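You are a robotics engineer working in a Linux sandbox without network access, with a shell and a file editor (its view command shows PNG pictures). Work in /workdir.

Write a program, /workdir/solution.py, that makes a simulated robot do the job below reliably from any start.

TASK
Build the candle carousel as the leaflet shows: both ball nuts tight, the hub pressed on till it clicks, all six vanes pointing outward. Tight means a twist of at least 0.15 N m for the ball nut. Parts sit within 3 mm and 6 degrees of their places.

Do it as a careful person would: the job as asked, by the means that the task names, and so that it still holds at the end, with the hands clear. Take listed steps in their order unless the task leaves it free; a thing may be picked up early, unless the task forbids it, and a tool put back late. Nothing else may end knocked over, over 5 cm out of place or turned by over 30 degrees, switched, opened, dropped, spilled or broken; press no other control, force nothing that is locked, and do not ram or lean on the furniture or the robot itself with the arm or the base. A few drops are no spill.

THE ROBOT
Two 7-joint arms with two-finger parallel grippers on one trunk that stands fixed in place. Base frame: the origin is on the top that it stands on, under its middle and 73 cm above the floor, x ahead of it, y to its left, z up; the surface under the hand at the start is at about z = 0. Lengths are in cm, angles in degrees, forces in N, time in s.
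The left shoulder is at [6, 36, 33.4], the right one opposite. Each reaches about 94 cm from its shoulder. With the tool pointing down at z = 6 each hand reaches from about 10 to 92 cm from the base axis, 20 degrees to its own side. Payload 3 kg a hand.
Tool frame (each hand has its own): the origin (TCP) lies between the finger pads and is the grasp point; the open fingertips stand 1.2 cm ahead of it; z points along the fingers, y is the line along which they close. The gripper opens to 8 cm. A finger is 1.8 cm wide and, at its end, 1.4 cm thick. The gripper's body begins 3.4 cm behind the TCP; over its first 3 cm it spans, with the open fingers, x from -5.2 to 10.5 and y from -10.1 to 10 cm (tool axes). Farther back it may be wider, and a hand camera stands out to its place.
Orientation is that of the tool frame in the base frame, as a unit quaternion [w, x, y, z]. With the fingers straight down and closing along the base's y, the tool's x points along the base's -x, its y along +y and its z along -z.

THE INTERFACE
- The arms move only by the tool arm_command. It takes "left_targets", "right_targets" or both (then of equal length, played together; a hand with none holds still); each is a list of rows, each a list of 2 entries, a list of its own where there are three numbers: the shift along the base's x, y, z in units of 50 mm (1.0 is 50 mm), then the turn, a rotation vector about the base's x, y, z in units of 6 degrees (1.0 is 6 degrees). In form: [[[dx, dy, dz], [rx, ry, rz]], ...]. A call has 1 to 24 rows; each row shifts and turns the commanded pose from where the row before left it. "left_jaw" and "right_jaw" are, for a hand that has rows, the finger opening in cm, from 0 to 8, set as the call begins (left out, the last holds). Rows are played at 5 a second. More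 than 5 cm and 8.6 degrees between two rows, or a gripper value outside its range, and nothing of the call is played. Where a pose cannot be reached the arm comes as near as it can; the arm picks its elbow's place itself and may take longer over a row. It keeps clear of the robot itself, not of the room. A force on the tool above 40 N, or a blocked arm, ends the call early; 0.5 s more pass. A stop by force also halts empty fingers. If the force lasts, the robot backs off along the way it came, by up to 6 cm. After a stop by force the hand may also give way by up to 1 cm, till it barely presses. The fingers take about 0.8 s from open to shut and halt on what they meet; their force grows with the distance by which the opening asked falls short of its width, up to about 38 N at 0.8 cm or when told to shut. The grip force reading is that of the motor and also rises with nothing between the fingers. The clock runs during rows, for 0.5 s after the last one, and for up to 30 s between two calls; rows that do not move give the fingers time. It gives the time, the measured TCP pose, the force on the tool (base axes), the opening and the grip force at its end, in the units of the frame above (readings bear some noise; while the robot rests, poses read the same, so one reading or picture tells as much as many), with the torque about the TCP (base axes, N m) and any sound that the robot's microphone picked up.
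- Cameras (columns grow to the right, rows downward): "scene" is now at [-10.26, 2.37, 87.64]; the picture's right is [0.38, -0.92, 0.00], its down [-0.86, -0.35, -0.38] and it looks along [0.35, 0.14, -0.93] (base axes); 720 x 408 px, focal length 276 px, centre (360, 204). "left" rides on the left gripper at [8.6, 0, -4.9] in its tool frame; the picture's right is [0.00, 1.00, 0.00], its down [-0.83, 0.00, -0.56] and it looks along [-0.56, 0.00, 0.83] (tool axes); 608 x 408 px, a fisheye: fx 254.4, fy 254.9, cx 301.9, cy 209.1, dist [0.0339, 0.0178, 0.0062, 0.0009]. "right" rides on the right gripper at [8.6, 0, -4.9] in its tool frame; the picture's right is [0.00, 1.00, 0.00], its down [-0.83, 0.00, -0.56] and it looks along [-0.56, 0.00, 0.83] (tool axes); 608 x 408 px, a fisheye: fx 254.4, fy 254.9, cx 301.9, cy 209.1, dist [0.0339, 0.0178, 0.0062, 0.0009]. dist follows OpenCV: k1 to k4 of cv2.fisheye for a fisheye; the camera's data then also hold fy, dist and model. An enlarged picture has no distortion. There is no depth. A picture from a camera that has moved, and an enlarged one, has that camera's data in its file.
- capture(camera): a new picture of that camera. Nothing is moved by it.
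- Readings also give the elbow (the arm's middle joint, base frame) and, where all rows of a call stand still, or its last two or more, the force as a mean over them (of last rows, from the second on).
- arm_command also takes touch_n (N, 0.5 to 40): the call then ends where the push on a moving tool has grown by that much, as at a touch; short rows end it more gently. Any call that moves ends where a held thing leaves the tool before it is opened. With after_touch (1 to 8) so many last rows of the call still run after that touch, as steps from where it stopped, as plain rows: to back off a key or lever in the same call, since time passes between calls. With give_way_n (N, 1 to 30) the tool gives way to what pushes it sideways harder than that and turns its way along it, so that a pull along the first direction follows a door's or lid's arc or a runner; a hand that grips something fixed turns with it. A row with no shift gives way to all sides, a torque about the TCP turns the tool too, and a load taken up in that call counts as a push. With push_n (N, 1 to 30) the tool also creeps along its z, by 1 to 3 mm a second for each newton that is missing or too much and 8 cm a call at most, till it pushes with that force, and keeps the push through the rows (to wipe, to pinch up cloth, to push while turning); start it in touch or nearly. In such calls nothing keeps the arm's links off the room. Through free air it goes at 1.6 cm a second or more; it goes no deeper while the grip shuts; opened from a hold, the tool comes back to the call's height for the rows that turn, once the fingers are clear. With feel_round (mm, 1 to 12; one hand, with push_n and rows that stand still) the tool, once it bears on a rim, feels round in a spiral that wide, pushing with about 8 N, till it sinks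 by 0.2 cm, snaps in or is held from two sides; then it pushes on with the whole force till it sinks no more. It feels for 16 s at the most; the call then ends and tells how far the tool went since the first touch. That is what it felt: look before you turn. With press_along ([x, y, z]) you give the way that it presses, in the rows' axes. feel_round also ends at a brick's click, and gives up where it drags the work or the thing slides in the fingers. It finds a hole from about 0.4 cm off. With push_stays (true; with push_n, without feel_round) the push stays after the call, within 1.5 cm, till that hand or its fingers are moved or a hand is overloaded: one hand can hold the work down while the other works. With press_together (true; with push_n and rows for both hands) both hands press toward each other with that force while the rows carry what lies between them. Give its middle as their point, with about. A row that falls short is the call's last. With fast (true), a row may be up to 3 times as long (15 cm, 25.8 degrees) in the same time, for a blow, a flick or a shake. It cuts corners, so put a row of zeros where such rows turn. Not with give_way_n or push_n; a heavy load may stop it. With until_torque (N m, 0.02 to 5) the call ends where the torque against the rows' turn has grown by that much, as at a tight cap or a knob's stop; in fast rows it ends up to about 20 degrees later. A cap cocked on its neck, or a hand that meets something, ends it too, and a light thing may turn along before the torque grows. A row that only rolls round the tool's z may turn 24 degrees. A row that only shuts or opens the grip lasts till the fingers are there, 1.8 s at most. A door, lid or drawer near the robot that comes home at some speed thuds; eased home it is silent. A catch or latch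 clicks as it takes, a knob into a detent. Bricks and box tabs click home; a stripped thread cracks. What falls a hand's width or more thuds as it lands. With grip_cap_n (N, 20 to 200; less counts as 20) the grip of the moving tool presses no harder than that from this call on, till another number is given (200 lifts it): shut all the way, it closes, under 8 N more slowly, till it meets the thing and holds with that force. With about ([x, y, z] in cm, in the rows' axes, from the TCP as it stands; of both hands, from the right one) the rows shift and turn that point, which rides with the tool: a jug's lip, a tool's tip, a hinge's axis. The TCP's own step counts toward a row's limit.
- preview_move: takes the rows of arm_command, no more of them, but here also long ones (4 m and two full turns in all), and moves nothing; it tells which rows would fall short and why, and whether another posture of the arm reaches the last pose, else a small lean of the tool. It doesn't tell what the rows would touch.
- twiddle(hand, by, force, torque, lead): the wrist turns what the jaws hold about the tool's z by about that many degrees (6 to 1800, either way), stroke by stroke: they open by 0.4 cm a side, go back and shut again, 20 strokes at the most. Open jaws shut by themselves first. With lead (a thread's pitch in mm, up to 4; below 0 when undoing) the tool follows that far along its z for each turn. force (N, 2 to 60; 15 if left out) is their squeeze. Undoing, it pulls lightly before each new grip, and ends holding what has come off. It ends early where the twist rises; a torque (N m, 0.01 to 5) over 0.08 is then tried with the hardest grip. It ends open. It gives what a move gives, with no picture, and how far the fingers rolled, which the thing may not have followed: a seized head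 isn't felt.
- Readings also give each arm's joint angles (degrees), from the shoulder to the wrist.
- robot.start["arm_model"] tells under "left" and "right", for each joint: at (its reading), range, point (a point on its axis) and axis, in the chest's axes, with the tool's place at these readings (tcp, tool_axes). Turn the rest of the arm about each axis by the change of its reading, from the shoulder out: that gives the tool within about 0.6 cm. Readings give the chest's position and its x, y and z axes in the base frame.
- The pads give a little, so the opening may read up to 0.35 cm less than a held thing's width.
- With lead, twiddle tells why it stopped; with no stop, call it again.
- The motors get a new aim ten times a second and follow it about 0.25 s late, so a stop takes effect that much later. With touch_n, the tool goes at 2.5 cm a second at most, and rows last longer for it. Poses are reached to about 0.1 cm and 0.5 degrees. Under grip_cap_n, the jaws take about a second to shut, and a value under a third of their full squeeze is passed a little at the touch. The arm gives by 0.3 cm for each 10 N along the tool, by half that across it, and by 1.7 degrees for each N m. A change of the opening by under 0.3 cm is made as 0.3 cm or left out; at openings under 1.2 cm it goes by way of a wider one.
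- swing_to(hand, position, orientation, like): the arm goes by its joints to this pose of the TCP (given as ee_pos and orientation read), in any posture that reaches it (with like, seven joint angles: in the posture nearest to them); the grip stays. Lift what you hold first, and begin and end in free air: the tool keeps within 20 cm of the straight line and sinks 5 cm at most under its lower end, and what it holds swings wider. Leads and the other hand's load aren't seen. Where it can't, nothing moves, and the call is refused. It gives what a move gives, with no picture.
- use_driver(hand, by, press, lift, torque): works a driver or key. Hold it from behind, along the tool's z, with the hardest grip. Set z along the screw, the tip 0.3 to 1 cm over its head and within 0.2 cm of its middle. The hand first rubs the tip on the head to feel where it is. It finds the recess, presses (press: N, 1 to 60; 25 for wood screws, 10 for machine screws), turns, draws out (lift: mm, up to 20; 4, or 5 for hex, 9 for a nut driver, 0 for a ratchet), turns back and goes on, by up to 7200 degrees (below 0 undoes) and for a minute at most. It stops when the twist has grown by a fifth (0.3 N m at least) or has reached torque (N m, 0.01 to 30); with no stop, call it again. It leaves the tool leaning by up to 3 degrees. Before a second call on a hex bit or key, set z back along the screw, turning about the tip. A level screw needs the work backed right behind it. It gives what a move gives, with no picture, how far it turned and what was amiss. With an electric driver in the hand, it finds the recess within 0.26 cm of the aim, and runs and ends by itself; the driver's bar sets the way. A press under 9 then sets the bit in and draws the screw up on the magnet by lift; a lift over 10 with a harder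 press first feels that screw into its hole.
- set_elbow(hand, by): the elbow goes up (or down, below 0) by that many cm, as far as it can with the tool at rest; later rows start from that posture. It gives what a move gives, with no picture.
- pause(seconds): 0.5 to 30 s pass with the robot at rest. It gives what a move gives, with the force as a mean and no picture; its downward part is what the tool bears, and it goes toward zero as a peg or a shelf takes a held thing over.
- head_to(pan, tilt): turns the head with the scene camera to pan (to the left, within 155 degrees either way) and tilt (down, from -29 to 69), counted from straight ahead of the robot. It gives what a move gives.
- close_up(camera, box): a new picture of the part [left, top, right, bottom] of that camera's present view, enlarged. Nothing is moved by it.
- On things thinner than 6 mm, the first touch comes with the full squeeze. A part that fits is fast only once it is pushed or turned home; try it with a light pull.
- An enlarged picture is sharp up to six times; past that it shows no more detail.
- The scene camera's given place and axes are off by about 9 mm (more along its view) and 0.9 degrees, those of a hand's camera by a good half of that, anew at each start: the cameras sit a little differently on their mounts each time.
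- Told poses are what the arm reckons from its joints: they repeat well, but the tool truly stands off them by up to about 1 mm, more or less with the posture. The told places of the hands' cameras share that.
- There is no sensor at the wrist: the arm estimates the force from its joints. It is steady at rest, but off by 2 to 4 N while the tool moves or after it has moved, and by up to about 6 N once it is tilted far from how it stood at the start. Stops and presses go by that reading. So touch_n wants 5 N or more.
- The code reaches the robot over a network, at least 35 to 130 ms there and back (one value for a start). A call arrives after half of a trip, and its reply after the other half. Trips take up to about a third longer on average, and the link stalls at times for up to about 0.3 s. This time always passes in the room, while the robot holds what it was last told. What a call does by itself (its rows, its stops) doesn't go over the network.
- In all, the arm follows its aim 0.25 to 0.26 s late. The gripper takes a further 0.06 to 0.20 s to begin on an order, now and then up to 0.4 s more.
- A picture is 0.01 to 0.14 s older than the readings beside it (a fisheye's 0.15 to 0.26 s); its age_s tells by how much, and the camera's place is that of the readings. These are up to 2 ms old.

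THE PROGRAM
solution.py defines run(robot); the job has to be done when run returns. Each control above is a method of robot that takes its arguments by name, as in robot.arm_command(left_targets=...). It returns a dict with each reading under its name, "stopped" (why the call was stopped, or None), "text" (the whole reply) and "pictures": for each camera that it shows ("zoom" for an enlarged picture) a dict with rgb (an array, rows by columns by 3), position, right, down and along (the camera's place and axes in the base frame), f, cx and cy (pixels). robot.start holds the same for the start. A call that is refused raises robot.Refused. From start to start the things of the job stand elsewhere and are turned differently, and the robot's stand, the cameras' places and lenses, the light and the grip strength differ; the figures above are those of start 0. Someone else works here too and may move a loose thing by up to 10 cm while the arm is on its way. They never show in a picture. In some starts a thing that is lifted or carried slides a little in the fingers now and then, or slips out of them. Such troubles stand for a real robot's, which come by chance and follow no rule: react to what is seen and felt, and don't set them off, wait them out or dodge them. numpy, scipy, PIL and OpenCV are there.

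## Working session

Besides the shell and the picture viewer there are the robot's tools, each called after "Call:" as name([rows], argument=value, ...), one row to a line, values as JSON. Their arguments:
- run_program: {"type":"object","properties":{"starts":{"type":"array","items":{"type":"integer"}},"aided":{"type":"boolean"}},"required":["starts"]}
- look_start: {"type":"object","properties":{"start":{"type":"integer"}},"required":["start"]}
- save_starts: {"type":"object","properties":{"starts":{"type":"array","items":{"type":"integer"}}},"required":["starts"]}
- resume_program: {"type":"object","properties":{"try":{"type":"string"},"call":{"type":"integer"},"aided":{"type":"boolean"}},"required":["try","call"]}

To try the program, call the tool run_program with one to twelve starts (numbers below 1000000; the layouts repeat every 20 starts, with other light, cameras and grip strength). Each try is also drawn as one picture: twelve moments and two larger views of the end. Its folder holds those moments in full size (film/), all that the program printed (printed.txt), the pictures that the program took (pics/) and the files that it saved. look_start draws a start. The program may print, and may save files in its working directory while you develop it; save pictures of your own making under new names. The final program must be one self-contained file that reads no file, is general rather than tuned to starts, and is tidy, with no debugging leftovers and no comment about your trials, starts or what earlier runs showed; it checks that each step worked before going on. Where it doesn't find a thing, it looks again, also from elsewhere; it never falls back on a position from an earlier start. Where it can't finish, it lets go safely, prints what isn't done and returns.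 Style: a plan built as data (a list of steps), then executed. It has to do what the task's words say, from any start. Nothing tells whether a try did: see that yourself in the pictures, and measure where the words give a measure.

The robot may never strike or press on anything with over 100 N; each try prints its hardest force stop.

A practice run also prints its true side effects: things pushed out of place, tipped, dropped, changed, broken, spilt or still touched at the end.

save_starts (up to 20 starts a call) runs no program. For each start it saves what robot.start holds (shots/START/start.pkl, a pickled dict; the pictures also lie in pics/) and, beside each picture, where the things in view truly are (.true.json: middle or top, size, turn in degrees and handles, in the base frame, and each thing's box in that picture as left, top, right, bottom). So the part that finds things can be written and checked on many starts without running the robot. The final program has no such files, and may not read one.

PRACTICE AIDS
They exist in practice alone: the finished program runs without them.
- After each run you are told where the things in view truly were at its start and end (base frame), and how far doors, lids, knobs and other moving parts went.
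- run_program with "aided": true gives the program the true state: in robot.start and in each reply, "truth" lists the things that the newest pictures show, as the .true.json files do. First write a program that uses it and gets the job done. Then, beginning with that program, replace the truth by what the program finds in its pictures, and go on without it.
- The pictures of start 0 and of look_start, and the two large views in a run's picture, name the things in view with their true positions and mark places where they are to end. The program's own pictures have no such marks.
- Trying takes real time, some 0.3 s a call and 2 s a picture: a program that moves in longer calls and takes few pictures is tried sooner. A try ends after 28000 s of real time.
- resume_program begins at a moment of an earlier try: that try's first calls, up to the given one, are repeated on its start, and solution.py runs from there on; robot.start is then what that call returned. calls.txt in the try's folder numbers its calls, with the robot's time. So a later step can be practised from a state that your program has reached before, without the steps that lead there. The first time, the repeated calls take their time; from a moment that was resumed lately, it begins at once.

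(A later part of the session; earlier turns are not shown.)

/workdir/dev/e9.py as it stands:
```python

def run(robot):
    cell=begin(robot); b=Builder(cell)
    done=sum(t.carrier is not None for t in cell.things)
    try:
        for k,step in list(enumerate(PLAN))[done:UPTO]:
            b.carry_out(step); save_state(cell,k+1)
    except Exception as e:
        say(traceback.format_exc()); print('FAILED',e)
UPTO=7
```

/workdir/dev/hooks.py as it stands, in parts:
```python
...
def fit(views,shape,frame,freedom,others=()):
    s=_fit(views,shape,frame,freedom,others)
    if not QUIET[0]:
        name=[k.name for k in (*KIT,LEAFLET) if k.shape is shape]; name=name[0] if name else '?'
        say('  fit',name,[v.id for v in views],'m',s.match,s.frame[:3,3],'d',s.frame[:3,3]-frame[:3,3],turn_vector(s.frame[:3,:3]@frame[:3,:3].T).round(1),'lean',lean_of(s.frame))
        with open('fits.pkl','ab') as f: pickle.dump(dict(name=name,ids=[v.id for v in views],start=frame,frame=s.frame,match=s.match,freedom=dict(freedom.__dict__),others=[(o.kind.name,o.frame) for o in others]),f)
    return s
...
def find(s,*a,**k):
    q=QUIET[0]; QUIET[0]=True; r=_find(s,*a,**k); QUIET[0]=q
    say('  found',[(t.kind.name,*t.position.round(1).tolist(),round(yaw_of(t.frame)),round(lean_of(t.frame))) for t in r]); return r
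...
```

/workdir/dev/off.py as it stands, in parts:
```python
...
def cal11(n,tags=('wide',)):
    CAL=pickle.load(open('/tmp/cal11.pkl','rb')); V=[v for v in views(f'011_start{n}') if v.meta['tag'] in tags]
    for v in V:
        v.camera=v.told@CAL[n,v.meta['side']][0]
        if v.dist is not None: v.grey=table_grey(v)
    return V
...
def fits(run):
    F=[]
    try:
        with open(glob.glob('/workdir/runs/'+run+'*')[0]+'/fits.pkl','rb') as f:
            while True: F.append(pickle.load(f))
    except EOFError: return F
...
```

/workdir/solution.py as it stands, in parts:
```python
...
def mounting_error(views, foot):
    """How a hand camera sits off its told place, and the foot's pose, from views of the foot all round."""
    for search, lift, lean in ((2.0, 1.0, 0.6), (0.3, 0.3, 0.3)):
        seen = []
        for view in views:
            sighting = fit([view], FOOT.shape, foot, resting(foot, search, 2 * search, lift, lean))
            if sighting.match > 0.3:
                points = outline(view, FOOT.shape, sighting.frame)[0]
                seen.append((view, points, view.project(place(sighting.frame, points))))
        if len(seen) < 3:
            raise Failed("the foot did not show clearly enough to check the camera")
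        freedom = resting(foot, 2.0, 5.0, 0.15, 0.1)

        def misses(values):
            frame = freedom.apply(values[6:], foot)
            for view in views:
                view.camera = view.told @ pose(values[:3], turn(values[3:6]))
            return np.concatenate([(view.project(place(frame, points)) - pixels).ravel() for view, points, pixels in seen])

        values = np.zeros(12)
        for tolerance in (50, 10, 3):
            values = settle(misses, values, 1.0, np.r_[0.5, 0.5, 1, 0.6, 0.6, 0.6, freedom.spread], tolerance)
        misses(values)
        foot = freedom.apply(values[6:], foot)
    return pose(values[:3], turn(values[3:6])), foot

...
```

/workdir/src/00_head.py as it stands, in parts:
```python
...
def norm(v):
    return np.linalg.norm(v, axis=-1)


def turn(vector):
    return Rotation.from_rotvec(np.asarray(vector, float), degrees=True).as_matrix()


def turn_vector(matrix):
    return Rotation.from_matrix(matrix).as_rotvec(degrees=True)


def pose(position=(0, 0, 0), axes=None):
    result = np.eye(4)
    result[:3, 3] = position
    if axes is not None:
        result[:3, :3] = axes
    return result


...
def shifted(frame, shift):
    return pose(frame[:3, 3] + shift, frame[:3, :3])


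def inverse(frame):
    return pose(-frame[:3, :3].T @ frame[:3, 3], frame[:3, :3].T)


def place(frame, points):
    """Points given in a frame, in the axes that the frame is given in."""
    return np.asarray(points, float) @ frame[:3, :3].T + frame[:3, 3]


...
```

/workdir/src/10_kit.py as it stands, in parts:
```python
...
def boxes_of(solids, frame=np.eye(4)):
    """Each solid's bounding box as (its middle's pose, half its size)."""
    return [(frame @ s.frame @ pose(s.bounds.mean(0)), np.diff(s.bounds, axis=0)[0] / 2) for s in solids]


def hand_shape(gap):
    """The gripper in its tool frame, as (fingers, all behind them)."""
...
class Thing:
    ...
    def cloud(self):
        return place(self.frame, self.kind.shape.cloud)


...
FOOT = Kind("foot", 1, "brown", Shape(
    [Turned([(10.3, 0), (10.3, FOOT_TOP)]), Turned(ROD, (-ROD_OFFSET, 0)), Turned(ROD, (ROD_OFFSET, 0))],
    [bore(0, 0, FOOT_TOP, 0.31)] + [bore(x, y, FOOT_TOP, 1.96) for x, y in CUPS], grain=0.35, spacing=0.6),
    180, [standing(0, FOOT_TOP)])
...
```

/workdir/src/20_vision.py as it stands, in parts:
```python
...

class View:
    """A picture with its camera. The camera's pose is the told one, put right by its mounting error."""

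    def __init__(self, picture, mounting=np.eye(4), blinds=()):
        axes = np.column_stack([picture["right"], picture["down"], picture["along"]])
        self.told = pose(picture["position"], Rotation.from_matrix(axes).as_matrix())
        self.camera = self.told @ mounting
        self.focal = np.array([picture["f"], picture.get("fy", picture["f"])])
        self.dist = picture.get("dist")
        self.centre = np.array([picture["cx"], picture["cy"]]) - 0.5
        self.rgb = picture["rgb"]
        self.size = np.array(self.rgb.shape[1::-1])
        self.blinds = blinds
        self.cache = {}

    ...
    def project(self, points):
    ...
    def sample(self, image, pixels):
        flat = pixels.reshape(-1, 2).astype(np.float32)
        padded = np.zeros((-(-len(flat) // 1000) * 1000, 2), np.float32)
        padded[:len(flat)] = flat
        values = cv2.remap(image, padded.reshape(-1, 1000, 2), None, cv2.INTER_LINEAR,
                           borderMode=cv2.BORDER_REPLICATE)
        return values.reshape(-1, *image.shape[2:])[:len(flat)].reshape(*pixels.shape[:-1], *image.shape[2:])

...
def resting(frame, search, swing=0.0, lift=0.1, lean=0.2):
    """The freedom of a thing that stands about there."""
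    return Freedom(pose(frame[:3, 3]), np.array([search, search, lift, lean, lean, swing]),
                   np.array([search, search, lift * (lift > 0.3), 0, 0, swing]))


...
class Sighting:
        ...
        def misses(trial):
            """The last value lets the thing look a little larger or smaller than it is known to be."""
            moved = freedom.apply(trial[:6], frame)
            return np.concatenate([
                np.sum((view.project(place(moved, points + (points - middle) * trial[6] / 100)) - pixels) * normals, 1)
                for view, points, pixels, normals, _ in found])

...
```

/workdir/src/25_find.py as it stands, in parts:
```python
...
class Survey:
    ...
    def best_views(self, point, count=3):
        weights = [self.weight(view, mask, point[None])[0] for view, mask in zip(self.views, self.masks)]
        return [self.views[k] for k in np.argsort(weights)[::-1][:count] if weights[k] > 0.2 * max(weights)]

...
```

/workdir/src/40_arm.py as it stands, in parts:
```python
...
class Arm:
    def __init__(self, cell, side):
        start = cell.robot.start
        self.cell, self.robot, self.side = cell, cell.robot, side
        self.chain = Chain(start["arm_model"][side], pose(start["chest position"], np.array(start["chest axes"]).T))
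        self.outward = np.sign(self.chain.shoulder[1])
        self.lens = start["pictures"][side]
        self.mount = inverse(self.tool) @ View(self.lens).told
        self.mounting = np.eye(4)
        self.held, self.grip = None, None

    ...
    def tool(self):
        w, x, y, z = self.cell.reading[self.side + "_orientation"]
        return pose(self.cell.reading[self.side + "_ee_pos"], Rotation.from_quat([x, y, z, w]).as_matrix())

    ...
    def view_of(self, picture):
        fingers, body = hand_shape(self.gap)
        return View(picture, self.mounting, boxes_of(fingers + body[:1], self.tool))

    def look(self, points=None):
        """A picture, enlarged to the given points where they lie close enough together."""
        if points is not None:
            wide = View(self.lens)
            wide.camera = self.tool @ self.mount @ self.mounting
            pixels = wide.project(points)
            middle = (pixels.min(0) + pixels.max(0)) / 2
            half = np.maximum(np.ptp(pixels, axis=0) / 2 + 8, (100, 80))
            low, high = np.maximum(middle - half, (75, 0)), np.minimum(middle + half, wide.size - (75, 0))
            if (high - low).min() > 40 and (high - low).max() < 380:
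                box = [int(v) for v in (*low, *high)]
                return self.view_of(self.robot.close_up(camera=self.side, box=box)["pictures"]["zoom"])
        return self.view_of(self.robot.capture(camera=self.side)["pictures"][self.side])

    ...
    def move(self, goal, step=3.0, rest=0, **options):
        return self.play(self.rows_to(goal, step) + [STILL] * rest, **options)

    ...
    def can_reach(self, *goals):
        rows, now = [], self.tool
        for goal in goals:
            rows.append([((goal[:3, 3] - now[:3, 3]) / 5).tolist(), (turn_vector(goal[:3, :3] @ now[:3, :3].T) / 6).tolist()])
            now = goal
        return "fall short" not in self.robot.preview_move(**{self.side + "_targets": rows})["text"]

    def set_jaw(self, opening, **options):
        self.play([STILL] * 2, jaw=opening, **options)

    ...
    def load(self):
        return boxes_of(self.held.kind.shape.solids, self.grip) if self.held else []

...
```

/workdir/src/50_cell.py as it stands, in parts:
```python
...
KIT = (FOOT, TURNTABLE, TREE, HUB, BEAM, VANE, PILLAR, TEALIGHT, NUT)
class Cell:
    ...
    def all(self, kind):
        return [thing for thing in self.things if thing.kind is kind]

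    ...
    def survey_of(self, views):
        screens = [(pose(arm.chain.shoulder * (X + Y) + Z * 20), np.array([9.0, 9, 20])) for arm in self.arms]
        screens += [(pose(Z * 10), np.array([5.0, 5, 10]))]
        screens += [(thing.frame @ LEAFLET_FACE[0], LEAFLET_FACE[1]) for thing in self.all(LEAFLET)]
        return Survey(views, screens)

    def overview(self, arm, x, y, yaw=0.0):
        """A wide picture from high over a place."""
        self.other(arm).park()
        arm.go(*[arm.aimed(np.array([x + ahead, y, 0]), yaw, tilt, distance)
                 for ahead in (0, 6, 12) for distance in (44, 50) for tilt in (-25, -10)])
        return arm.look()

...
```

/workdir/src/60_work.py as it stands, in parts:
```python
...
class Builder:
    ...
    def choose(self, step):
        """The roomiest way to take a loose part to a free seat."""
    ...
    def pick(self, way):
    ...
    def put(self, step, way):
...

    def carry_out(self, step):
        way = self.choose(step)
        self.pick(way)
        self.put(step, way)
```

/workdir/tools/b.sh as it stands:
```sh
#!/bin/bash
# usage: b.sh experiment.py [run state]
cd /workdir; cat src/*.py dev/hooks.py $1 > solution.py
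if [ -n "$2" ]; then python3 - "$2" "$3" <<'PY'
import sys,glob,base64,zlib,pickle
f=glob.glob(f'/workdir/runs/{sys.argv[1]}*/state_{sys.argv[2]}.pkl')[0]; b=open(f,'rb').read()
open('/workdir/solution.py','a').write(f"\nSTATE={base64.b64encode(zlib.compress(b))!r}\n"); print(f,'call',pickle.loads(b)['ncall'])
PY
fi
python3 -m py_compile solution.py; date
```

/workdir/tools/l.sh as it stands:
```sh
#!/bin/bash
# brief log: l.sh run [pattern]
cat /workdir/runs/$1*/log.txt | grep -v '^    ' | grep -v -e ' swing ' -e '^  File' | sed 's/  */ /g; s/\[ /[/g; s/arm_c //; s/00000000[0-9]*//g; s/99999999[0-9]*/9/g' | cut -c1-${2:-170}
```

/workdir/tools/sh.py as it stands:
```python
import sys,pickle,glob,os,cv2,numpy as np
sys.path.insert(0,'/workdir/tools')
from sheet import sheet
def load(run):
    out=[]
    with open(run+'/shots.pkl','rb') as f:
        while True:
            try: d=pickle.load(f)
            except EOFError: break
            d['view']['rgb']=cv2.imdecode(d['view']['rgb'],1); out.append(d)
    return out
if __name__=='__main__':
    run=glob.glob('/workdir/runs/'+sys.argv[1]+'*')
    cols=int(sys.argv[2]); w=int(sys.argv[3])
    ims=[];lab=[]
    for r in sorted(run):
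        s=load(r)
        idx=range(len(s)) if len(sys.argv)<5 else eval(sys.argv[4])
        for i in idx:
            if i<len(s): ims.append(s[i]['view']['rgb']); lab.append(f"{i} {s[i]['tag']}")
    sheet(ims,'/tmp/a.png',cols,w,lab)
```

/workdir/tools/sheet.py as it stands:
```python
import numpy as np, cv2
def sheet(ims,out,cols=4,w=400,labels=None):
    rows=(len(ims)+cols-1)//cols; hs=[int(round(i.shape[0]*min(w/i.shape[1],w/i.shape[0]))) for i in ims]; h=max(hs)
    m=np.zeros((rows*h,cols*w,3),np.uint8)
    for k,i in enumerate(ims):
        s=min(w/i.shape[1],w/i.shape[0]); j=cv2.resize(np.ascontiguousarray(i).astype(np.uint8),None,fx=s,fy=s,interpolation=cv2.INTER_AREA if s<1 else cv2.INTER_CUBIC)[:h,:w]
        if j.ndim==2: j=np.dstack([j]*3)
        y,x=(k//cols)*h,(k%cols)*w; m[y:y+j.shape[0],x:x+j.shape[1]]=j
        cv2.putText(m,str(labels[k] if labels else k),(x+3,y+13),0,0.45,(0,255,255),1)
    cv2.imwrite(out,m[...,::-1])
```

```bash
cd /workdir; cat >> src/50_cell.py <<'EOF'
        if self.missing():
            self.recount(self.right, self.things[0].position)

    def missing(self):
        return [kind for kind in KIT if len(self.all(kind)) < kind.count]

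    def recount(self, arm, near):
        """Looks over the table again, about a place and then farther off, till every part is accounted for."""
        arm.rise_to(22)
        x, y = max(near[0], 20), near[1]
        spots = [(x, y, 0), (x, y, -60 * arm.outward), (24, -22, 40), (44, -22, 0), (34, 8, 0), (34, 38, -40)]
        views = []
        for k, (x, y, yaw) in enumerate(spots):
            arm = arm if k < 2 else self.left if y > 0 else self.right
            try:
                views.append(self.overview(arm, x, y, yaw))
            except Failed:
                continue
            if len(views) > 1:
                survey = self.survey_of(views)
                for thing in [t for t in self.things if t.kind in KIT and t not in (self.left.held, self.right.held)]:
                    self.confirm(thing, survey, near)
                for kind in self.missing():
                    self.things += survey.find(kind, kind.count - len(self.all(kind)), self.things)
                if not self.missing():
                    return

    def confirm(self, thing, survey, near):
        """Forgets a loose thing that no longer shows where it was."""
        views = survey.best_views(thing.cloud().mean(0))
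        if views and thing.carrier is None and thing.kind is not FOOT and norm(thing.position - near) < 25:
            others = [other for other in self.things if other is not thing]
            sighting = fit(views, thing.kind.shape, thing.frame, resting(thing.frame, 0.4), others)
            if sighting.match < 0.4:
                self.things.remove(thing)
EOF
python3 - <<'EOF'
p='/workdir/src/40_arm.py'; s=open(p).read()
s=s.replace('''    def set_jaw(''','''    def rise_to(self, height):
        """Goes straight up, as far toward that height as the arm's posture lets it."""
        for share in (1.0, 0.6, 0.3):
            goal = shifted(self.tool, Z * (height - self.tool[2, 3]) * share)
            if goal[2, 3] > self.tool[2, 3] + 1 and self.can_reach(goal):
                self.move(goal, 2.0)
                return

    def set_jaw(''')
open(p,'w').write(s)
p='/workdir/src/60_work.py'; s=open(p).read()
a=s.index("    def carry_out(")
s=s[:a]+'''    def carry_out(self, step):
        for attempt in range(4):
            way = self.choose(step)
            try:
                self.pick(way)
            except Failed as failure:
                print(f"{failure}; looking again")
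                if way.arm.held:
                    raise
                self.cell.things.remove(way.thing)
                self.cell.recount(way.arm, way.thing.position)
                continue
            return self.put(step, way)
'''
open(p,'w').write(s)
EOF
tools/l.sh 014 | grep -v '^ #' | tail -12;  tools/b.sh dev/e9.py 014 2
```

```text
 fit tealight [8] m 0.63 [17.4 -22.83 3.4 ] d [0.07 -0.16 -0.03] [-0.3 -0.5 -0. ] lean 0.67
 fit tealight [9] m 0.87 [24.94 1.79 3.72] d [0.03 -0.05 -0.01] [0.4 0.1 0. ] lean 0.31
 fit foot [9] m 0.9 [31.66 5.26 -0.26] d [0.01 -0.29 0. ] [-0. 0.2 0.1] lean 0.06
 fit tealight [10] m 0.76 [24.94 1.68 2.21] d [-0.02 0.02 0.02] [-0.5 -0.1 0. ] lean 0.61
 fit foot [10, 9] m 0.85 [31.65 5.26 -0.25] d [-0. -0. 0.01] [-0. 0.1 -0. ] lean 0.15
 fit tealight [11] m 0.83 [24.85 1.55 0.99] d [-0.16 -0.09 -0.21] [-0.1 0. -0. ] lean 0.43
STATE 2 call 97 real 100
WAY tealight [15.15 -13.58 -0. ] left tilt 0 yaws 60 -157 cost 0.87 0.41 0.17 [46. 28. 30. 134. -33. 25. -197.] [49. 20. 0. 141. 0. 19. -108.] cpu 0.28
 fit tealight [12] m 0.01 [15.16 -13.61 -0. ] d [0. -0.02 0. ] [0. 0. 0.] lean 0.01
Traceback (most recent call last):
<run_path>.Failed: the tealight is not where it was

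/workdir/runs/014_start3/state_2.pkl call 97
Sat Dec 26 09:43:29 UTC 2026
```

```bash
cd /workdir; python3 - <<'EOF'
exec(open('/workdir/dev/off.py').read())
V=views('014'); F=fits('014')
for f in F:
    v=V[f['ids'][0]]
    if f['name']=='tealight': print(f['ids'],(inverse(v.meta['tool'])@f['frame'])[:3,3],v.meta['gap'],round(float(f['match']),2))
ims=[]
for i in (0,3,6,9):
    v=V[i]; T=v.meta['tool']
    P=np.stack(np.meshgrid([0.9],np.arange(-4.5,4.5,.015),np.arange(1.6,-1.4,-.015),indexing='ij'),-1)[0].transpose(1,0,2)
    im=v.sample(v.rgb,v.project(place(T,P))); im=(255*(im/255.)**0.6).astype(np.uint8); g=v.meta['gap']/2
    for y in (-g,g,-g-1.4,g+1.4): im[::4,int((y+4.5)/.015)]=(255,0,0)
    for z in (1.2,-0.55): im[int((1.6-z)/.015),::4]=(255,0,0)
    ims.append(im)
sheet(ims,'/tmp/a.png',2,600)
EOF
```

```text
[0] [-0.03 -0.11  5.74] 5.19 0.84
[1, 0] [-0.   -0.    2.15] 5.19 0.86
[2] [-0.01  0.04  2.03] 3.68 0.83
[3] [-0.   -0.01  1.96] 3.67 0.71
[4] [-0.01  0.03  2.04] 3.67 0.97
[5] [0.   0.09 5.63] 4.56 0.97
[6] [-0.17  0.35  5.67] 5.17 0.77
[7, 6] [ 0.1  -0.05  1.99] 5.17 0.78
[8] [0.01 0.17 2.08] 3.68 0.63
[9] [0.05 0.22 2.09] 3.68 0.87
[10] [0.03 0.2  2.07] 3.68 0.76
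[11] [-0.06  0.46  5.76] 4.58 0.83
[12] [0.03 0.03 5.61] 5.18 0.01
```

View /tmp/a.png

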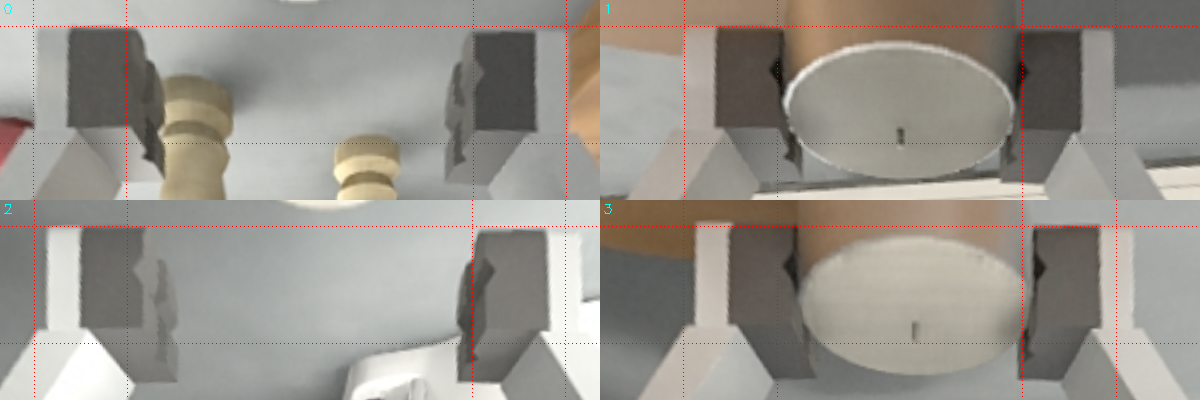

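```bash
cd /workdir; python3 - <<'EOF'
exec(open('/workdir/dev/off.py').read())
np.set_printoptions(precision=3)
V=views('014')
for i in (0,3,6,9,12):
    v=V[i]; M=inverse(v.meta['tool'])@v.told; print(i,M[:3,3],turn_vector(M[:3,:3]),v.centre,v.meta['gap'])
sheet([V[i].rgb[270:370,170:440] for i in (0,6,12)],'/tmp/a.png',1,810)
EOF
```

```text
0 [ 8.556 -0.066 -4.838] [-26.845 -26.772  87.097] [301.4 208.6] 5.19
3 [ 8.55  -0.137 -4.828] [-26.936 -26.678  87.094] [301.4 208.6] 3.67
6 [ 8.587  0.119 -4.846] [-26.692 -26.921  86.952] [301.4 208.6] 5.17
9 [ 8.639  0.12  -4.827] [-26.774 -26.828  87.07 ] [301.4 208.6] 3.68
12 [ 8.673 -0.045 -4.846] [-26.808 -26.802  87.108] [301.4 208.6] 5.18
```

View /tmp/a.png

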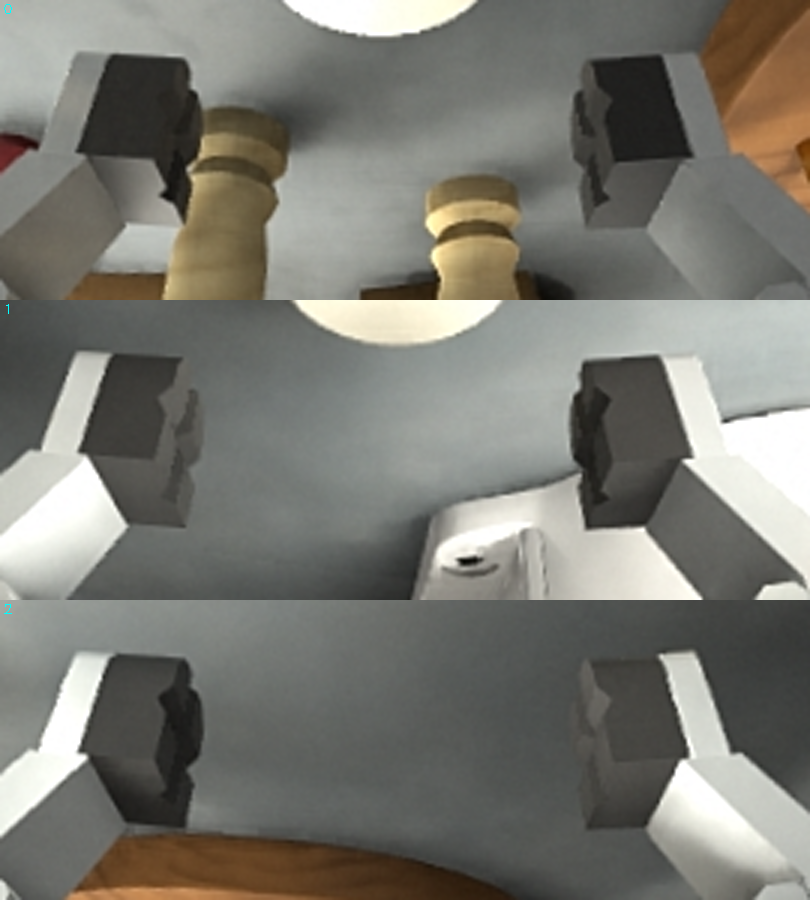

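```bash
cd /workdir; python3 - <<'EOF'
exec(open('/workdir/dev/off.py').read())
np.set_printoptions(precision=3)
src=open('/workdir/src/27_cal.py').read().replace("        foot = freedom.apply","        LAST[:]=[np.std(misses(values))]\n        foot = freedom.apply"); LAST=[]; exec(src)
CAL=pickle.load(open('/tmp/cal11.pkl','rb'))
for n in (1,3,4,5):
    V=views(f'011_start{n}')
    for side in ('right','left'):
        vs=[v for v in V if v.meta['side']==side and v.meta['tag']=='cal']
        Ms=[inverse(v.meta['tool'])@v.told for v in vs]
        off=np.array([v.told[:3,3]-place(v.meta['tool'],(8.6,0,-4.9)) for v in vs])
        m,ft=mounting_error(vs,CAL[n,side][1]); a=LAST[0]; cam1=(Ms[0]@m)[:3,3]
        for v in vs: v.told=v.meta['tool']@Ms[0]; v.camera=v.told
        m,ft2=mounting_error(vs,CAL[n,side][1])
        print(n,side,'base offset',off.mean(0),off.std(0),'res told %.3f rigid %.3f'%(a,LAST[0]),ft[:3,3],ft2[:3,3],cam1,(Ms[0]@m)[:3,3])
EOF
```

```text
1 right base offset [ 0.053 -0.01   0.013] [0.012 0.006 0.013] res told 0.206 rigid 0.754 [33.863  8.088  0.075] [33.77   7.997  0.094] [ 9.147 -0.584 -5.39 ] [ 9.138 -0.963 -5.444]
1 left base offset [-0.091  0.019 -0.061] [0.016 0.011 0.013] res told 0.322 rigid 0.437 [33.688  8.008 -0.144] [33.747  7.906 -0.058] [ 8.221  0.09  -3.461] [ 8.2    0.162 -3.564]
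3 right base offset [-0.016  0.063  0.008] [0.023 0.01  0.027] res told 0.149 rigid 0.247 [31.579  5.693 -0.013] [31.6    5.496  0.185] [ 7.991 -0.418 -4.82 ] [ 8.116 -0.441 -5.058]
3 left base offset [ 0.025 -0.102 -0.061] [0.013 0.018 0.014] res told 0.178 rigid 0.319 [31.624  5.436 -0.093] [31.608  5.466 -0.023] [ 8.382  0.294 -4.637] [ 8.484  0.218 -4.708]
4 right base offset [ 0.047 -0.026 -0.01 ] [0.004 0.009 0.02 ] res told 0.272 rigid 0.071 [29.427  5.422  0.22 ] [29.376  5.511 -0.026] [ 9.137 -0.259 -4.922] [ 9.075 -0.019 -4.642]
4 left base offset [-0.084  0.044 -0.066] [0.052 0.08  0.02 ] res told 0.248 rigid 0.291 [29.236  5.398 -0.015] [29.284  5.368 -0.045] [ 8.061 -0.409 -5.135] [ 8.039 -0.314 -5.092]
5 right base offset [ 0.055 -0.036 -0.007] [0.014 0.01  0.015] res told 0.156 rigid 0.271 [29.892  5.825 -0.004] [29.856  5.849 -0.001] [ 8.308 -0.554 -4.198] [ 8.25  -0.15  -4.195]
5 left base offset [-0.061  0.064 -0.049] [0.021 0.013 0.012] res told 0.174 rigid 0.317 [29.739  5.902 -0.024] [29.818  5.836  0.022] [ 8.706  0.073 -4.767] [ 8.611  0.195 -4.806]
```

```bash
cd /workdir; python3 - <<'EOF'
exec(open('/workdir/dev/off.py').read())
d=pickle.load(open('/workdir/runs/014_start3/state_2.pkl','rb')); print({k:v for k,v in d['reading'].items() if k.startswith('left')}); print({k:v for k,v in d['start']['pictures']['left'].items()})
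np.set_printoptions(precision=3)
src=open('/workdir/src/27_cal.py').read().replace("        foot = freedom.apply","        LAST[:]=[np.std(misses(values))]\n        foot = freedom.apply"); LAST=[]; exec(src)
CAL=pickle.load(open('/tmp/cal11.pkl','rb'))
for n in (1,3,4,5):
    V=views(f'011_start{n}')
    for side in ('right','left'):
        vs=[v for v in V if v.meta['side']==side and v.meta['tag']=='cal']
        Ms=[inverse(v.meta['tool'])@v.told for v in vs]
        rot=np.array([v.meta['tool'][:3,:3]@turn_vector(M[:3,:3]@(turn(Y*-34)@turn(Z*90)).T) for v,M in zip(vs,Ms)])
        rt=np.array([turn_vector(M[:3,:3]@(turn(Y*-34)@turn(Z*90)).T) for v,M in zip(vs,Ms)])
        c=vs[0].told[:3,:3].T@(vs[0].told[:3,3]-vs[0].meta['tool'][:3,3])
        for v in vs: v.told=pose(v.meta['tool'][:3,3]+v.told[:3,:3]@c,v.told[:3,:3]); v.camera=v.told
        m,ft2=mounting_error(vs,CAL[n,side][1])
        print(n,side,'res %.3f'%(LAST[0]),ft2[:3,3],(Ms[0]@m)[:3,3],'rot base',rot.mean(0),rot.std(0),'tool',rt.mean(0),rt.std(0))
EOF
```

```text
{'left_ee_pos': [24.98, 1.91, 6.76], 'left_orientation': [-0.008, 0.998, -0.062, -0.001], 'left_wrist_force': [0.6, 0.5, 0.2], 'left_mean force': [0.37, 0.46, 0.31], 'left_wrist_torque': [-0.27, 0.02, 0.07], 'left_finger_gap': 4.58, 'left_grip_force': 0.1, 'left_joint angles': [60.2, 10.1, 0.5, 156.6, -2.0, 14.1, -124.5], 'left_elbow': [12.71, 24.09, 63.1], "left joints allow a turn about the tool's z of": [130.0, -290.0]}
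{'position': array([39.14, 25.17, 33.11]), 'right': array([0., 1., 0.]), 'down': array([ 0.83, -0.  ,  0.56]), 'along': array([ 0.56,  0.  , -0.83]), 'f': 254.4, 'cx': 301.9, 'cy': 209.1, 'fy': 254.9, 'dist': array([0.03, 0.02, 0.01, 0.  ]), 'model': 'fisheye', 'age_s': 0.217, 'rgb': (408, 608, 3)}
1 right res 0.316 [33.797  8.07   0.112] [ 9.158 -0.644 -5.437] rot base [ 0.127 -0.114  0.022] [0.143 0.171 0.044] tool [-0.049 -0.234 -0.032] [0.05  0.137 0.041]
1 left res 0.267 [33.769  7.967 -0.103] [ 8.18   0.202 -3.538] rot base [ 0.047 -0.098  0.051] [0.228 0.084 0.032] tool [-0.048 -0.235 -0.061] [0.084 0.073 0.032]
3 right res 0.120 [31.585  5.623 -0.053] [ 8.073 -0.319 -4.808] rot base [ 0.127 -0.07   0.021] [0.19  0.172 0.042] tool [-0.029 -0.256 -0.022] [0.111 0.092 0.039]
3 left res 0.183 [31.594  5.527  0.001] [ 8.476  0.26  -4.747] rot base [ 0.044 -0.021 -0.02 ] [0.176 0.066 0.014] tool [-0.01  -0.165  0.021] [0.031 0.095 0.025]
4 right res 0.150 [29.386  5.477  0.104] [ 9.095 -0.08  -4.777] rot base [-0.009 -0.083 -0.011] [0.174 0.071 0.019] tool [ 0.005 -0.203  0.007] [0.03  0.014 0.025]
4 left res 0.362 [29.297  5.377 -0.039] [ 8.07  -0.251 -5.075] rot base [-0.042 -0.082 -0.038] [0.177 0.118 0.024] tool [-0.027 -0.225  0.038] [0.037 0.036 0.019]
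5 right res 0.063 [29.843  5.838  0.075] [ 8.274 -0.348 -4.263] rot base [-0.004 -0.038 -0.011] [0.184 0.062 0.01 ] tool [ 0.02  -0.191  0.016] [0.002 0.049 0.006]
5 left res 0.132 [29.803  5.838 -0.009] [ 8.591  0.205 -4.783] rot base [-0.044 -0.026  0.003] [0.175 0.073 0.027] tool [ 0.007 -0.19  -0.001] [0.027 0.035 0.035]
```

```bash
cd /workdir; python3 - <<'EOF'
p='/workdir/src/20_vision.py'; s=open(p).read()
a=s.index("class View:"); b=s.index("        self.focal =")
s=s[:a]+'''def camera_axes(picture):
    return Rotation.from_matrix(np.column_stack([picture["right"], picture["down"], picture["along"]])).as_matrix()


class View:
    """A picture with its camera. The camera's pose is the told one, put right by its mounting error."""

    def __init__(self, picture, told, mounting, blinds=()):
        self.told, self.camera = told, told @ mounting
'''+s[b:]
open(p,'w').write(s)
p='/workdir/src/40_arm.py'; s=open(p).read()
s=s.replace("self.mount = inverse(self.tool) @ View(self.lens).told","self.mount = inverse(self.tool) @ pose(self.lens[\"position\"], camera_axes(self.lens))")
s=s.replace('''        fingers, body = hand_shape(self.gap)
        return View(picture, self.mounting, boxes_of(fingers + body[:1], self.tool))
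''','''        """The camera's place is reckoned from the tool's, so that the two agree in every posture."""
        axes = camera_axes(picture)
        told = pose(self.tool[:3, 3] - axes @ inverse(self.mount)[:3, 3], axes)
        fingers, body = hand_shape(self.gap)
        return View(picture, told, self.mounting, boxes_of(fingers + body[:1], self.tool))
''')
s=s.replace('''            wide = View(self.lens)
            wide.camera = self.tool @ self.mount @ self.mounting
''','''            wide = View(self.lens, self.tool @ self.mount, self.mounting)
''')
open(p,'w').write(s)
EOF
sed -i 's/UPTO=7/UPTO=9/' dev/e9.py; tools/b.sh dev/e9.py
```

```text
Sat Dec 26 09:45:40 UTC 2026
```

Call:
run_program(starts=[3,4])

```text
start 3: the program ran to its end; ended at 515 s after 354 calls; force stops 0; side effects: carousel pillar is still touched; picture: runs/015_start3/film.png
truly, at the start (base frame, cm): carousel foot middle [31.6, 5.5, 7.4], turned -97.0 degrees; tall tealight middle [21.9, -10.1, 1.0], turned -84.0 degrees; tall tealight middle [15.1, -13.7, 1.0], turned -111.0 degrees; tall tealight middle [17.4, -22.4, 1.0], turned -119.0 degrees; tall tealight middle [22.1, -30.4, 1.0], turned -79.0 degrees; turntable with spindle middle [42.5, -13.0, 9.3], turned -90.0 degrees; turned tree middle [39.0, -22.7, 3.5], turned -90.0 degrees; turned pillar middle [33.6, -10.8, 5.3], turned -100.0 degrees; turned tree middle [39.0, -28.3, 3.5], turned -90.0 degrees; turned pillar middle [28.9, -15.9, 5.3], turned -77.0 degrees; cross beam middle [42.0, 30.3, 0.5], turned -82.0 degrees; wooden vane middle [24.5, 39.9, 1.9], turned -90.0 degrees; wooden vane middle [29.7, 39.9, 1.9], turned -90.0 degrees; wooden vane middle [34.9, 39.9, 1.9], turned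 -90.0 degrees; wooden vane middle [24.5, 25.9, 1.9], turned -90.0 degrees; wooden vane middle [29.7, 25.9, 1.9], turned -90.0 degrees
truly, at the end (base frame, cm): carousel foot middle [31.6, 5.3, 7.4], turned -96.0 degrees; tall tealight middle [38.2, 9.0, 2.2], turned -75.0 degrees; tall tealight middle [37.4, 0.4, 2.2], turned 32.0 degrees; tall tealight middle [25.0, 1.6, 2.2], turned -140.0 degrees; tall tealight middle [22.1, -30.4, 1.0], turned -79.0 degrees; turntable with spindle middle [31.6, 5.3, 9.5], turned -96.0 degrees; turned tree middle [39.0, -22.7, 3.5], turned -90.0 degrees; turned pillar middle [30.8, -2.5, 18.8], turned -106.0 degrees; turned tree middle [29.0, -48.7, 1.1], turned -144.0 degrees; turned pillar middle [28.9, -15.9, 5.3], turned -77.0 degrees; cross beam middle [42.0, 30.3, 0.5], turned -82.0 degrees; wooden vane middle [24.5, 39.9, 1.9], turned -90.0 degrees; wooden vane middle [29.7, 39.9, 1.9], turned -90.0 degrees; wooden vane middle [34.9, 39.9, 1.9], turned -90.0 degrees; wooden vane middle [24.5, 25.9, 1.9], turned -90.0 degrees; wooden vane middle [29.7, 25.9, 1.9], turned -90.0 degrees
there is no clear way for the arm; looking again
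there is no clear way for the arm; looking again
there is no clear way for the arm; looking again
there is no clear way for the arm; looking again
the fingers missed the tree; looking again
the hand met something on its way to the tree; looking again
the tree is not where it was; looking again
the tree is not where it was; looking again
the tree is not where it was; looking again
the tree is not where it was; looking again
the tree is not where it was; looking again
the tree is not where it was; looking again
FAILED the pillar stopped 11.4 cm short of its seat

start 4: the program ran to its end; ended at 110 s after 83 calls; force stops 1, the hardest at 40 N; side effects: carousel candle is still touched; picture: runs/015_start4/film.png
truly, at the start (base frame, cm): carousel foot middle [29.2, 5.4, 7.4], turned -104.0 degrees; tall tealight middle [22.5, -11.4, 1.0], turned -55.0 degrees; tall tealight middle [10.1, -8.3, 1.0], turned -94.0 degrees; tall tealight middle [12.0, -18.5, 1.0], turned -65.0 degrees; tall tealight middle [24.1, -33.6, 1.0], turned -84.0 degrees; turntable with spindle middle [42.5, -13.0, 9.3], turned -90.0 degrees; turned tree middle [39.0, -22.7, 3.5], turned -90.0 degrees; turned pillar middle [31.8, -11.3, 5.3], turned -81.0 degrees; turned tree middle [39.0, -28.3, 3.5], turned -90.0 degrees; turned pillar middle [29.5, -19.1, 5.3], turned -79.0 degrees; cross beam middle [43.2, 31.5, 1.1], turned -106.0 degrees; wooden vane middle [24.5, 39.9, 1.9], turned -90.0 degrees; wooden vane middle [29.7, 39.9, 1.9], turned -90.0 degrees; wooden vane middle [34.9, 39.9, 1.9], turned -90.0 degrees; wooden vane middle [24.5, 25.9, 1.9], turned -90.0 degrees; wooden vane middle [29.7, 25.9, 1.9], turned -90.0 degrees
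truly, at the end (base frame, cm): carousel foot middle [29.2, 5.4, 7.4], turned -104.0 degrees; tall tealight middle [36.3, 8.2, 2.2], turned -69.0 degrees; tall tealight middle [10.1, -8.3, 1.0], turned -94.0 degrees; tall tealight middle [12.1, -18.6, 4.5], turned -65.0 degrees; tall tealight middle [24.1, -33.6, 1.0], turned -84.0 degrees; turntable with spindle middle [42.5, -13.0, 9.3], turned -90.0 degrees; turned tree middle [39.0, -22.7, 3.5], turned -90.0 degrees; turned pillar middle [31.8, -11.3, 5.3], turned -81.0 degrees; turned tree middle [39.0, -28.3, 3.5], turned -90.0 degrees; turned pillar middle [29.5, -19.1, 5.3], turned -79.0 degrees; cross beam middle [43.2, 31.5, 1.1], turned -106.0 degrees; wooden vane middle [24.5, 39.9, 1.9], turned -90.0 degrees; wooden vane middle [29.7, 39.9, 1.9], turned -90.0 degrees; wooden vane middle [34.9, 39.9, 1.9], turned -90.0 degrees; wooden vane middle [24.5, 25.9, 1.9], turned -90.0 degrees; wooden vane middle [29.7, 25.9, 1.9], turned -90.0 degrees
FAILED there is no clear way for the arm
```

```bash
cd /workdir; tools/l.sh 015_start4 | tail -22; echo; tools/l.sh 015_start3 200 | grep -e WAY -e STATE -e REFUSED -e 'in row'
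```

```text
 #63 l 3 t 85.1 [36.35 8.18 4.2 ] F [-0.4 -0.8 -1.7] g 3.67 
 #64 l 8 {'touch_n': 7} t 87.3 [36.36 8.17 3.43] F [-0.2 -0.4 -1.3] g 3.67 
 #65 l 5 {'touch_n': 7} t 89.0 [36.36 8.18 3.24] F [-0.3 0. -0.3] g 3.67 in row 5 (left hand): the force on the tool changed by as much as was as 
 #66 l 2 {'left_jaw': 4.6} t 89.8 [36.36 8.18 3.23] F [-0.2 0.2 -0.1] g 4.64 in row 1 (left hand): the force on the tool passed its limit at 40 N (th 
 #67 l 5 t 91.5 [36.33 8.19 6.79] F [-1.3 0.7 -1.3] g 4.64 
 fit tealight [21] m 0.97 [36.39 8.2 1.12] d [-0.02 -0.03 0.01] [-0.1 0. -0. ] lean 0.34
STATE 1 call 68 real 131
WAY tealight [12.18 -18.43 0. ] left tilt 0 yaws -120 -74 cost 0.65 0.39 0.14 [84. 28. -0. 127. 0. 25. -36.] [64. 10. -0. 160. -1. 9. -9.] cpu 0.42
 #69 l 2 {'left_jaw': 5.19} t 93.3 [36.33 8.2 6.78] F [-1.4 0.6 -1.3] g 5.26 
 fit tealight [22] m 0.7 [12.02 -18.66 -0.1 ] d [-0.16 -0.23 -0.1 ] [-0. 0. 0.] lean 0.01
 #75 l 1 t 99.9 [12.08 -18.66 5.5 ] F [-0.7 -0.8 -1.3] g 5.26 
 #76 l 10 {'touch_n': 8} t 102.5 [12.01 -18.64 2.04] F [0.3 0.4 -1.2] g 5.26 
 fit tealight [23, 22] m 0.78 [12.04 -18.66 -0.09] d [0.02 -0. 0.01] [-0.1 -0. 0. ] lean 0.11
 #78 l 3 t 103.9 [12.02 -18.63 1.96] F [-0.6 0.1 -0.4] g 5.26 
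 #79 l 3 t 105.1 [11.99 -18.65 2.04] F [-1. 0. -0.9] g 5.26 
 #80 l 3 t 106.3 [12.1 -18.73 1.98] F [0.1 0.4 -0.3] g 5.26 
 #81 l 2 {'left_jaw': 0.0} t 107.7 [12.09 -18.73 1.97] F [-0.1 0.5 -0.4] g 3.67 
 #82 l 5 t 109.3 [12.08 -18.7 5.47] F [1.2 0.3 -0.7] g 3.67 
 fit tealight [24] m 0.73 [12.17 -18.68 3.41] d [0.07 -0.01 0. ] [0.5 -1. 0. ] lean 1.09
Traceback (most recent call last):
<run_path>.Failed: there is no clear way for the arm


STATE 0 call 43 real 78
WAY tealight [21.89 -10.05 0.07] left tilt 0 yaws -15 -6 cost 0.17 0.0 0.06 [71. 22. 0. 139. 0. 20. 56.] [40. 14. 0. 152. 0. 14. 33.] cpu 0.64
STATE 1 call 71 real 137
WAY tealight [17.41 -22.37 -0. ] left tilt 0 yaws -165 174 cost 0.39 0.19 0.07 [79. 33. 0. 117. 0. 30. -86.] [61. 12. -0. 157. -0. 11. -125.] cpu 0.46
 #96 l 5 {'touch_n': 7} t 130.1 [24.94 1.81 3.29] F [0.4 -0.5 0.6] g 3.67 in row 5 (left hand): the force on the tool changed by as much as was as 
STATE 2 call 99 real 180
WAY tealight [15.22 -13.69 0.06] left tilt 0 yaws 60 -156 cost 0.86 0.41 0.16 [45. 28. 30. 134. -33. 26. -197.] [49. 20. -0. 142. -0. 19. -108.] cpu 0.31
 #124 l 5 {'touch_n': 7} t 167.5 [37.27 0.32 3.26] F [0.7 0.2 1.7] g 3.65 in row 5 (left hand): the force on the tool changed by as much as was as 
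STATE 3 call 127 real 239
WAY tealight [22.12 -30.43 0.01] right tilt 0 yaws 165 -6 cost 2.52 1.56 0.06 [30. 8. -25. 167. -149. -7. -11.] [67. 23. 0. 136. 0. 22. 73.] cpu 1.26
WAY tealight [22.12 -30.38 0.03] right tilt 0 yaws 165 -6 cost 2.12 1.56 0.06 [30. 8. -25. 167. -149. -7. -10.] [67. 23. 0. 136. 0. 22. 73.] cpu 0.97
WAY tealight [22.14 -30.38 0.03] right tilt 0 yaws 165 -6 cost 2.11 1.55 0.06 [30. 8. -25. 167. -149. -7. -10.] [67. 23. 0. 136. 0. 22. 73.] cpu 1.08
WAY tealight [22.12 -30.38 0.03] right tilt 0 yaws 165 -6 cost 2.12 1.56 0.06 [30. 8. -25. 167. -149. -7. -10.] [67. 23. 0. 136. 0. 22. 73.] cpu 1.04
STATE 4 call 158 real 345
WAY turntable [42.47 -12.95 0.36] right tilt 0.0 yaws -134 -141 cost 0.11 0.0 0.0 [33. -9. -0. 149. -0. 40. -193.] [58. 1. 1. 139. 0. 40. -161.] cpu 0.2
STATE 5 call 186 real 401
WAY tree [39. -28.15 0.37] right tilt -55 yaws -75 -21 cost 3.06 1.59 0.93 [-12. 13. 4. 150. 57. 62. 18.] [33. 33. 7. 117. 46. 70. 29.] cpu 1.44
WAY tree [38.99 -22.59 0.34] right tilt -55 yaws -45 -21 cost 3.0 1.56 0.93 [0. 19. 4. 139. 40. 70. 18.] [33. 33. 7. 117. 46. 70. 29.] cpu 1.33
 #230 r 16 {'touch_n': 8} t 351.9 [39.21 -22.91 2.85] F [0.3 -0.1 2.5] g 3.86 in row 16 (right hand): the force on the tool changed by as much as was 
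WAY tree [28.98 -48.11 0.4 ] right tilt -55 yaws 15 -21 cost 2.77 1.22 0.93 [-12. 14. -1. 148. -23. 71. -9.] [33. 33. 7. 117. 46. 70. 29.] cpu 1.71
WAY tree [28.65 -49.92 0.37] right tilt -55 yaws 30 -21 cost 2.89 1.31 0.93 [17. 13. -26. 153. -30. 65. -16.] [33. 33. 7. 117. 46. 70. 29.] cpu 1.76
STATE 6 call 267 real 569
WAY tree [28.92 -50. 0.39] right tilt -55 yaws 30 -21 cost 2.83 1.25 0.93 [17. 13. -26. 152. -30. 65. -16.] [33. 33. 7. 117. 46. 70. 29.] cpu 1.74
WAY tree [28.48 -47.58 0.39] right tilt -55 yaws 15 -21 cost 2.71 1.17 0.93 [10. 14. -20. 149. -19. 69. -12.] [33. 33. 7. 117. 46. 70. 29.] cpu 1.89
WAY tree [28.99 -49.84 0.37] right tilt -55 yaws 30 -21 cost 2.88 1.3 0.93 [17. 13. -26. 152. -30. 65. -16.] [33. 33. 7. 117. 46. 70. 29.] cpu 1.93
WAY tree [29.06 -50.13 0.42] right tilt -55 yaws 30 -21 cost 2.77 1.19 0.93 [17. 13. -26. 152. -30. 65. -16.] [33. 33. 7. 117. 46. 70. 29.] cpu 1.84
STATE 7 call 331 real 674
WAY pillar [33.61 -10.78 0.03] right tilt 0 yaws 150 144 cost 0.99 0.0 0.9 [44. -6. -1. 161. -0. 26. -107.] [54. -18. -0. 148. 0. 50. -90.] cpu 0.79
 #354 r 24 {'touch_n': 7} t 515.1 [30.77 -2.5 23.83] F [0. 1.9 2.7] g 2.59 in row 3 (right hand): the force on the tool changed by as much as was a 
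```

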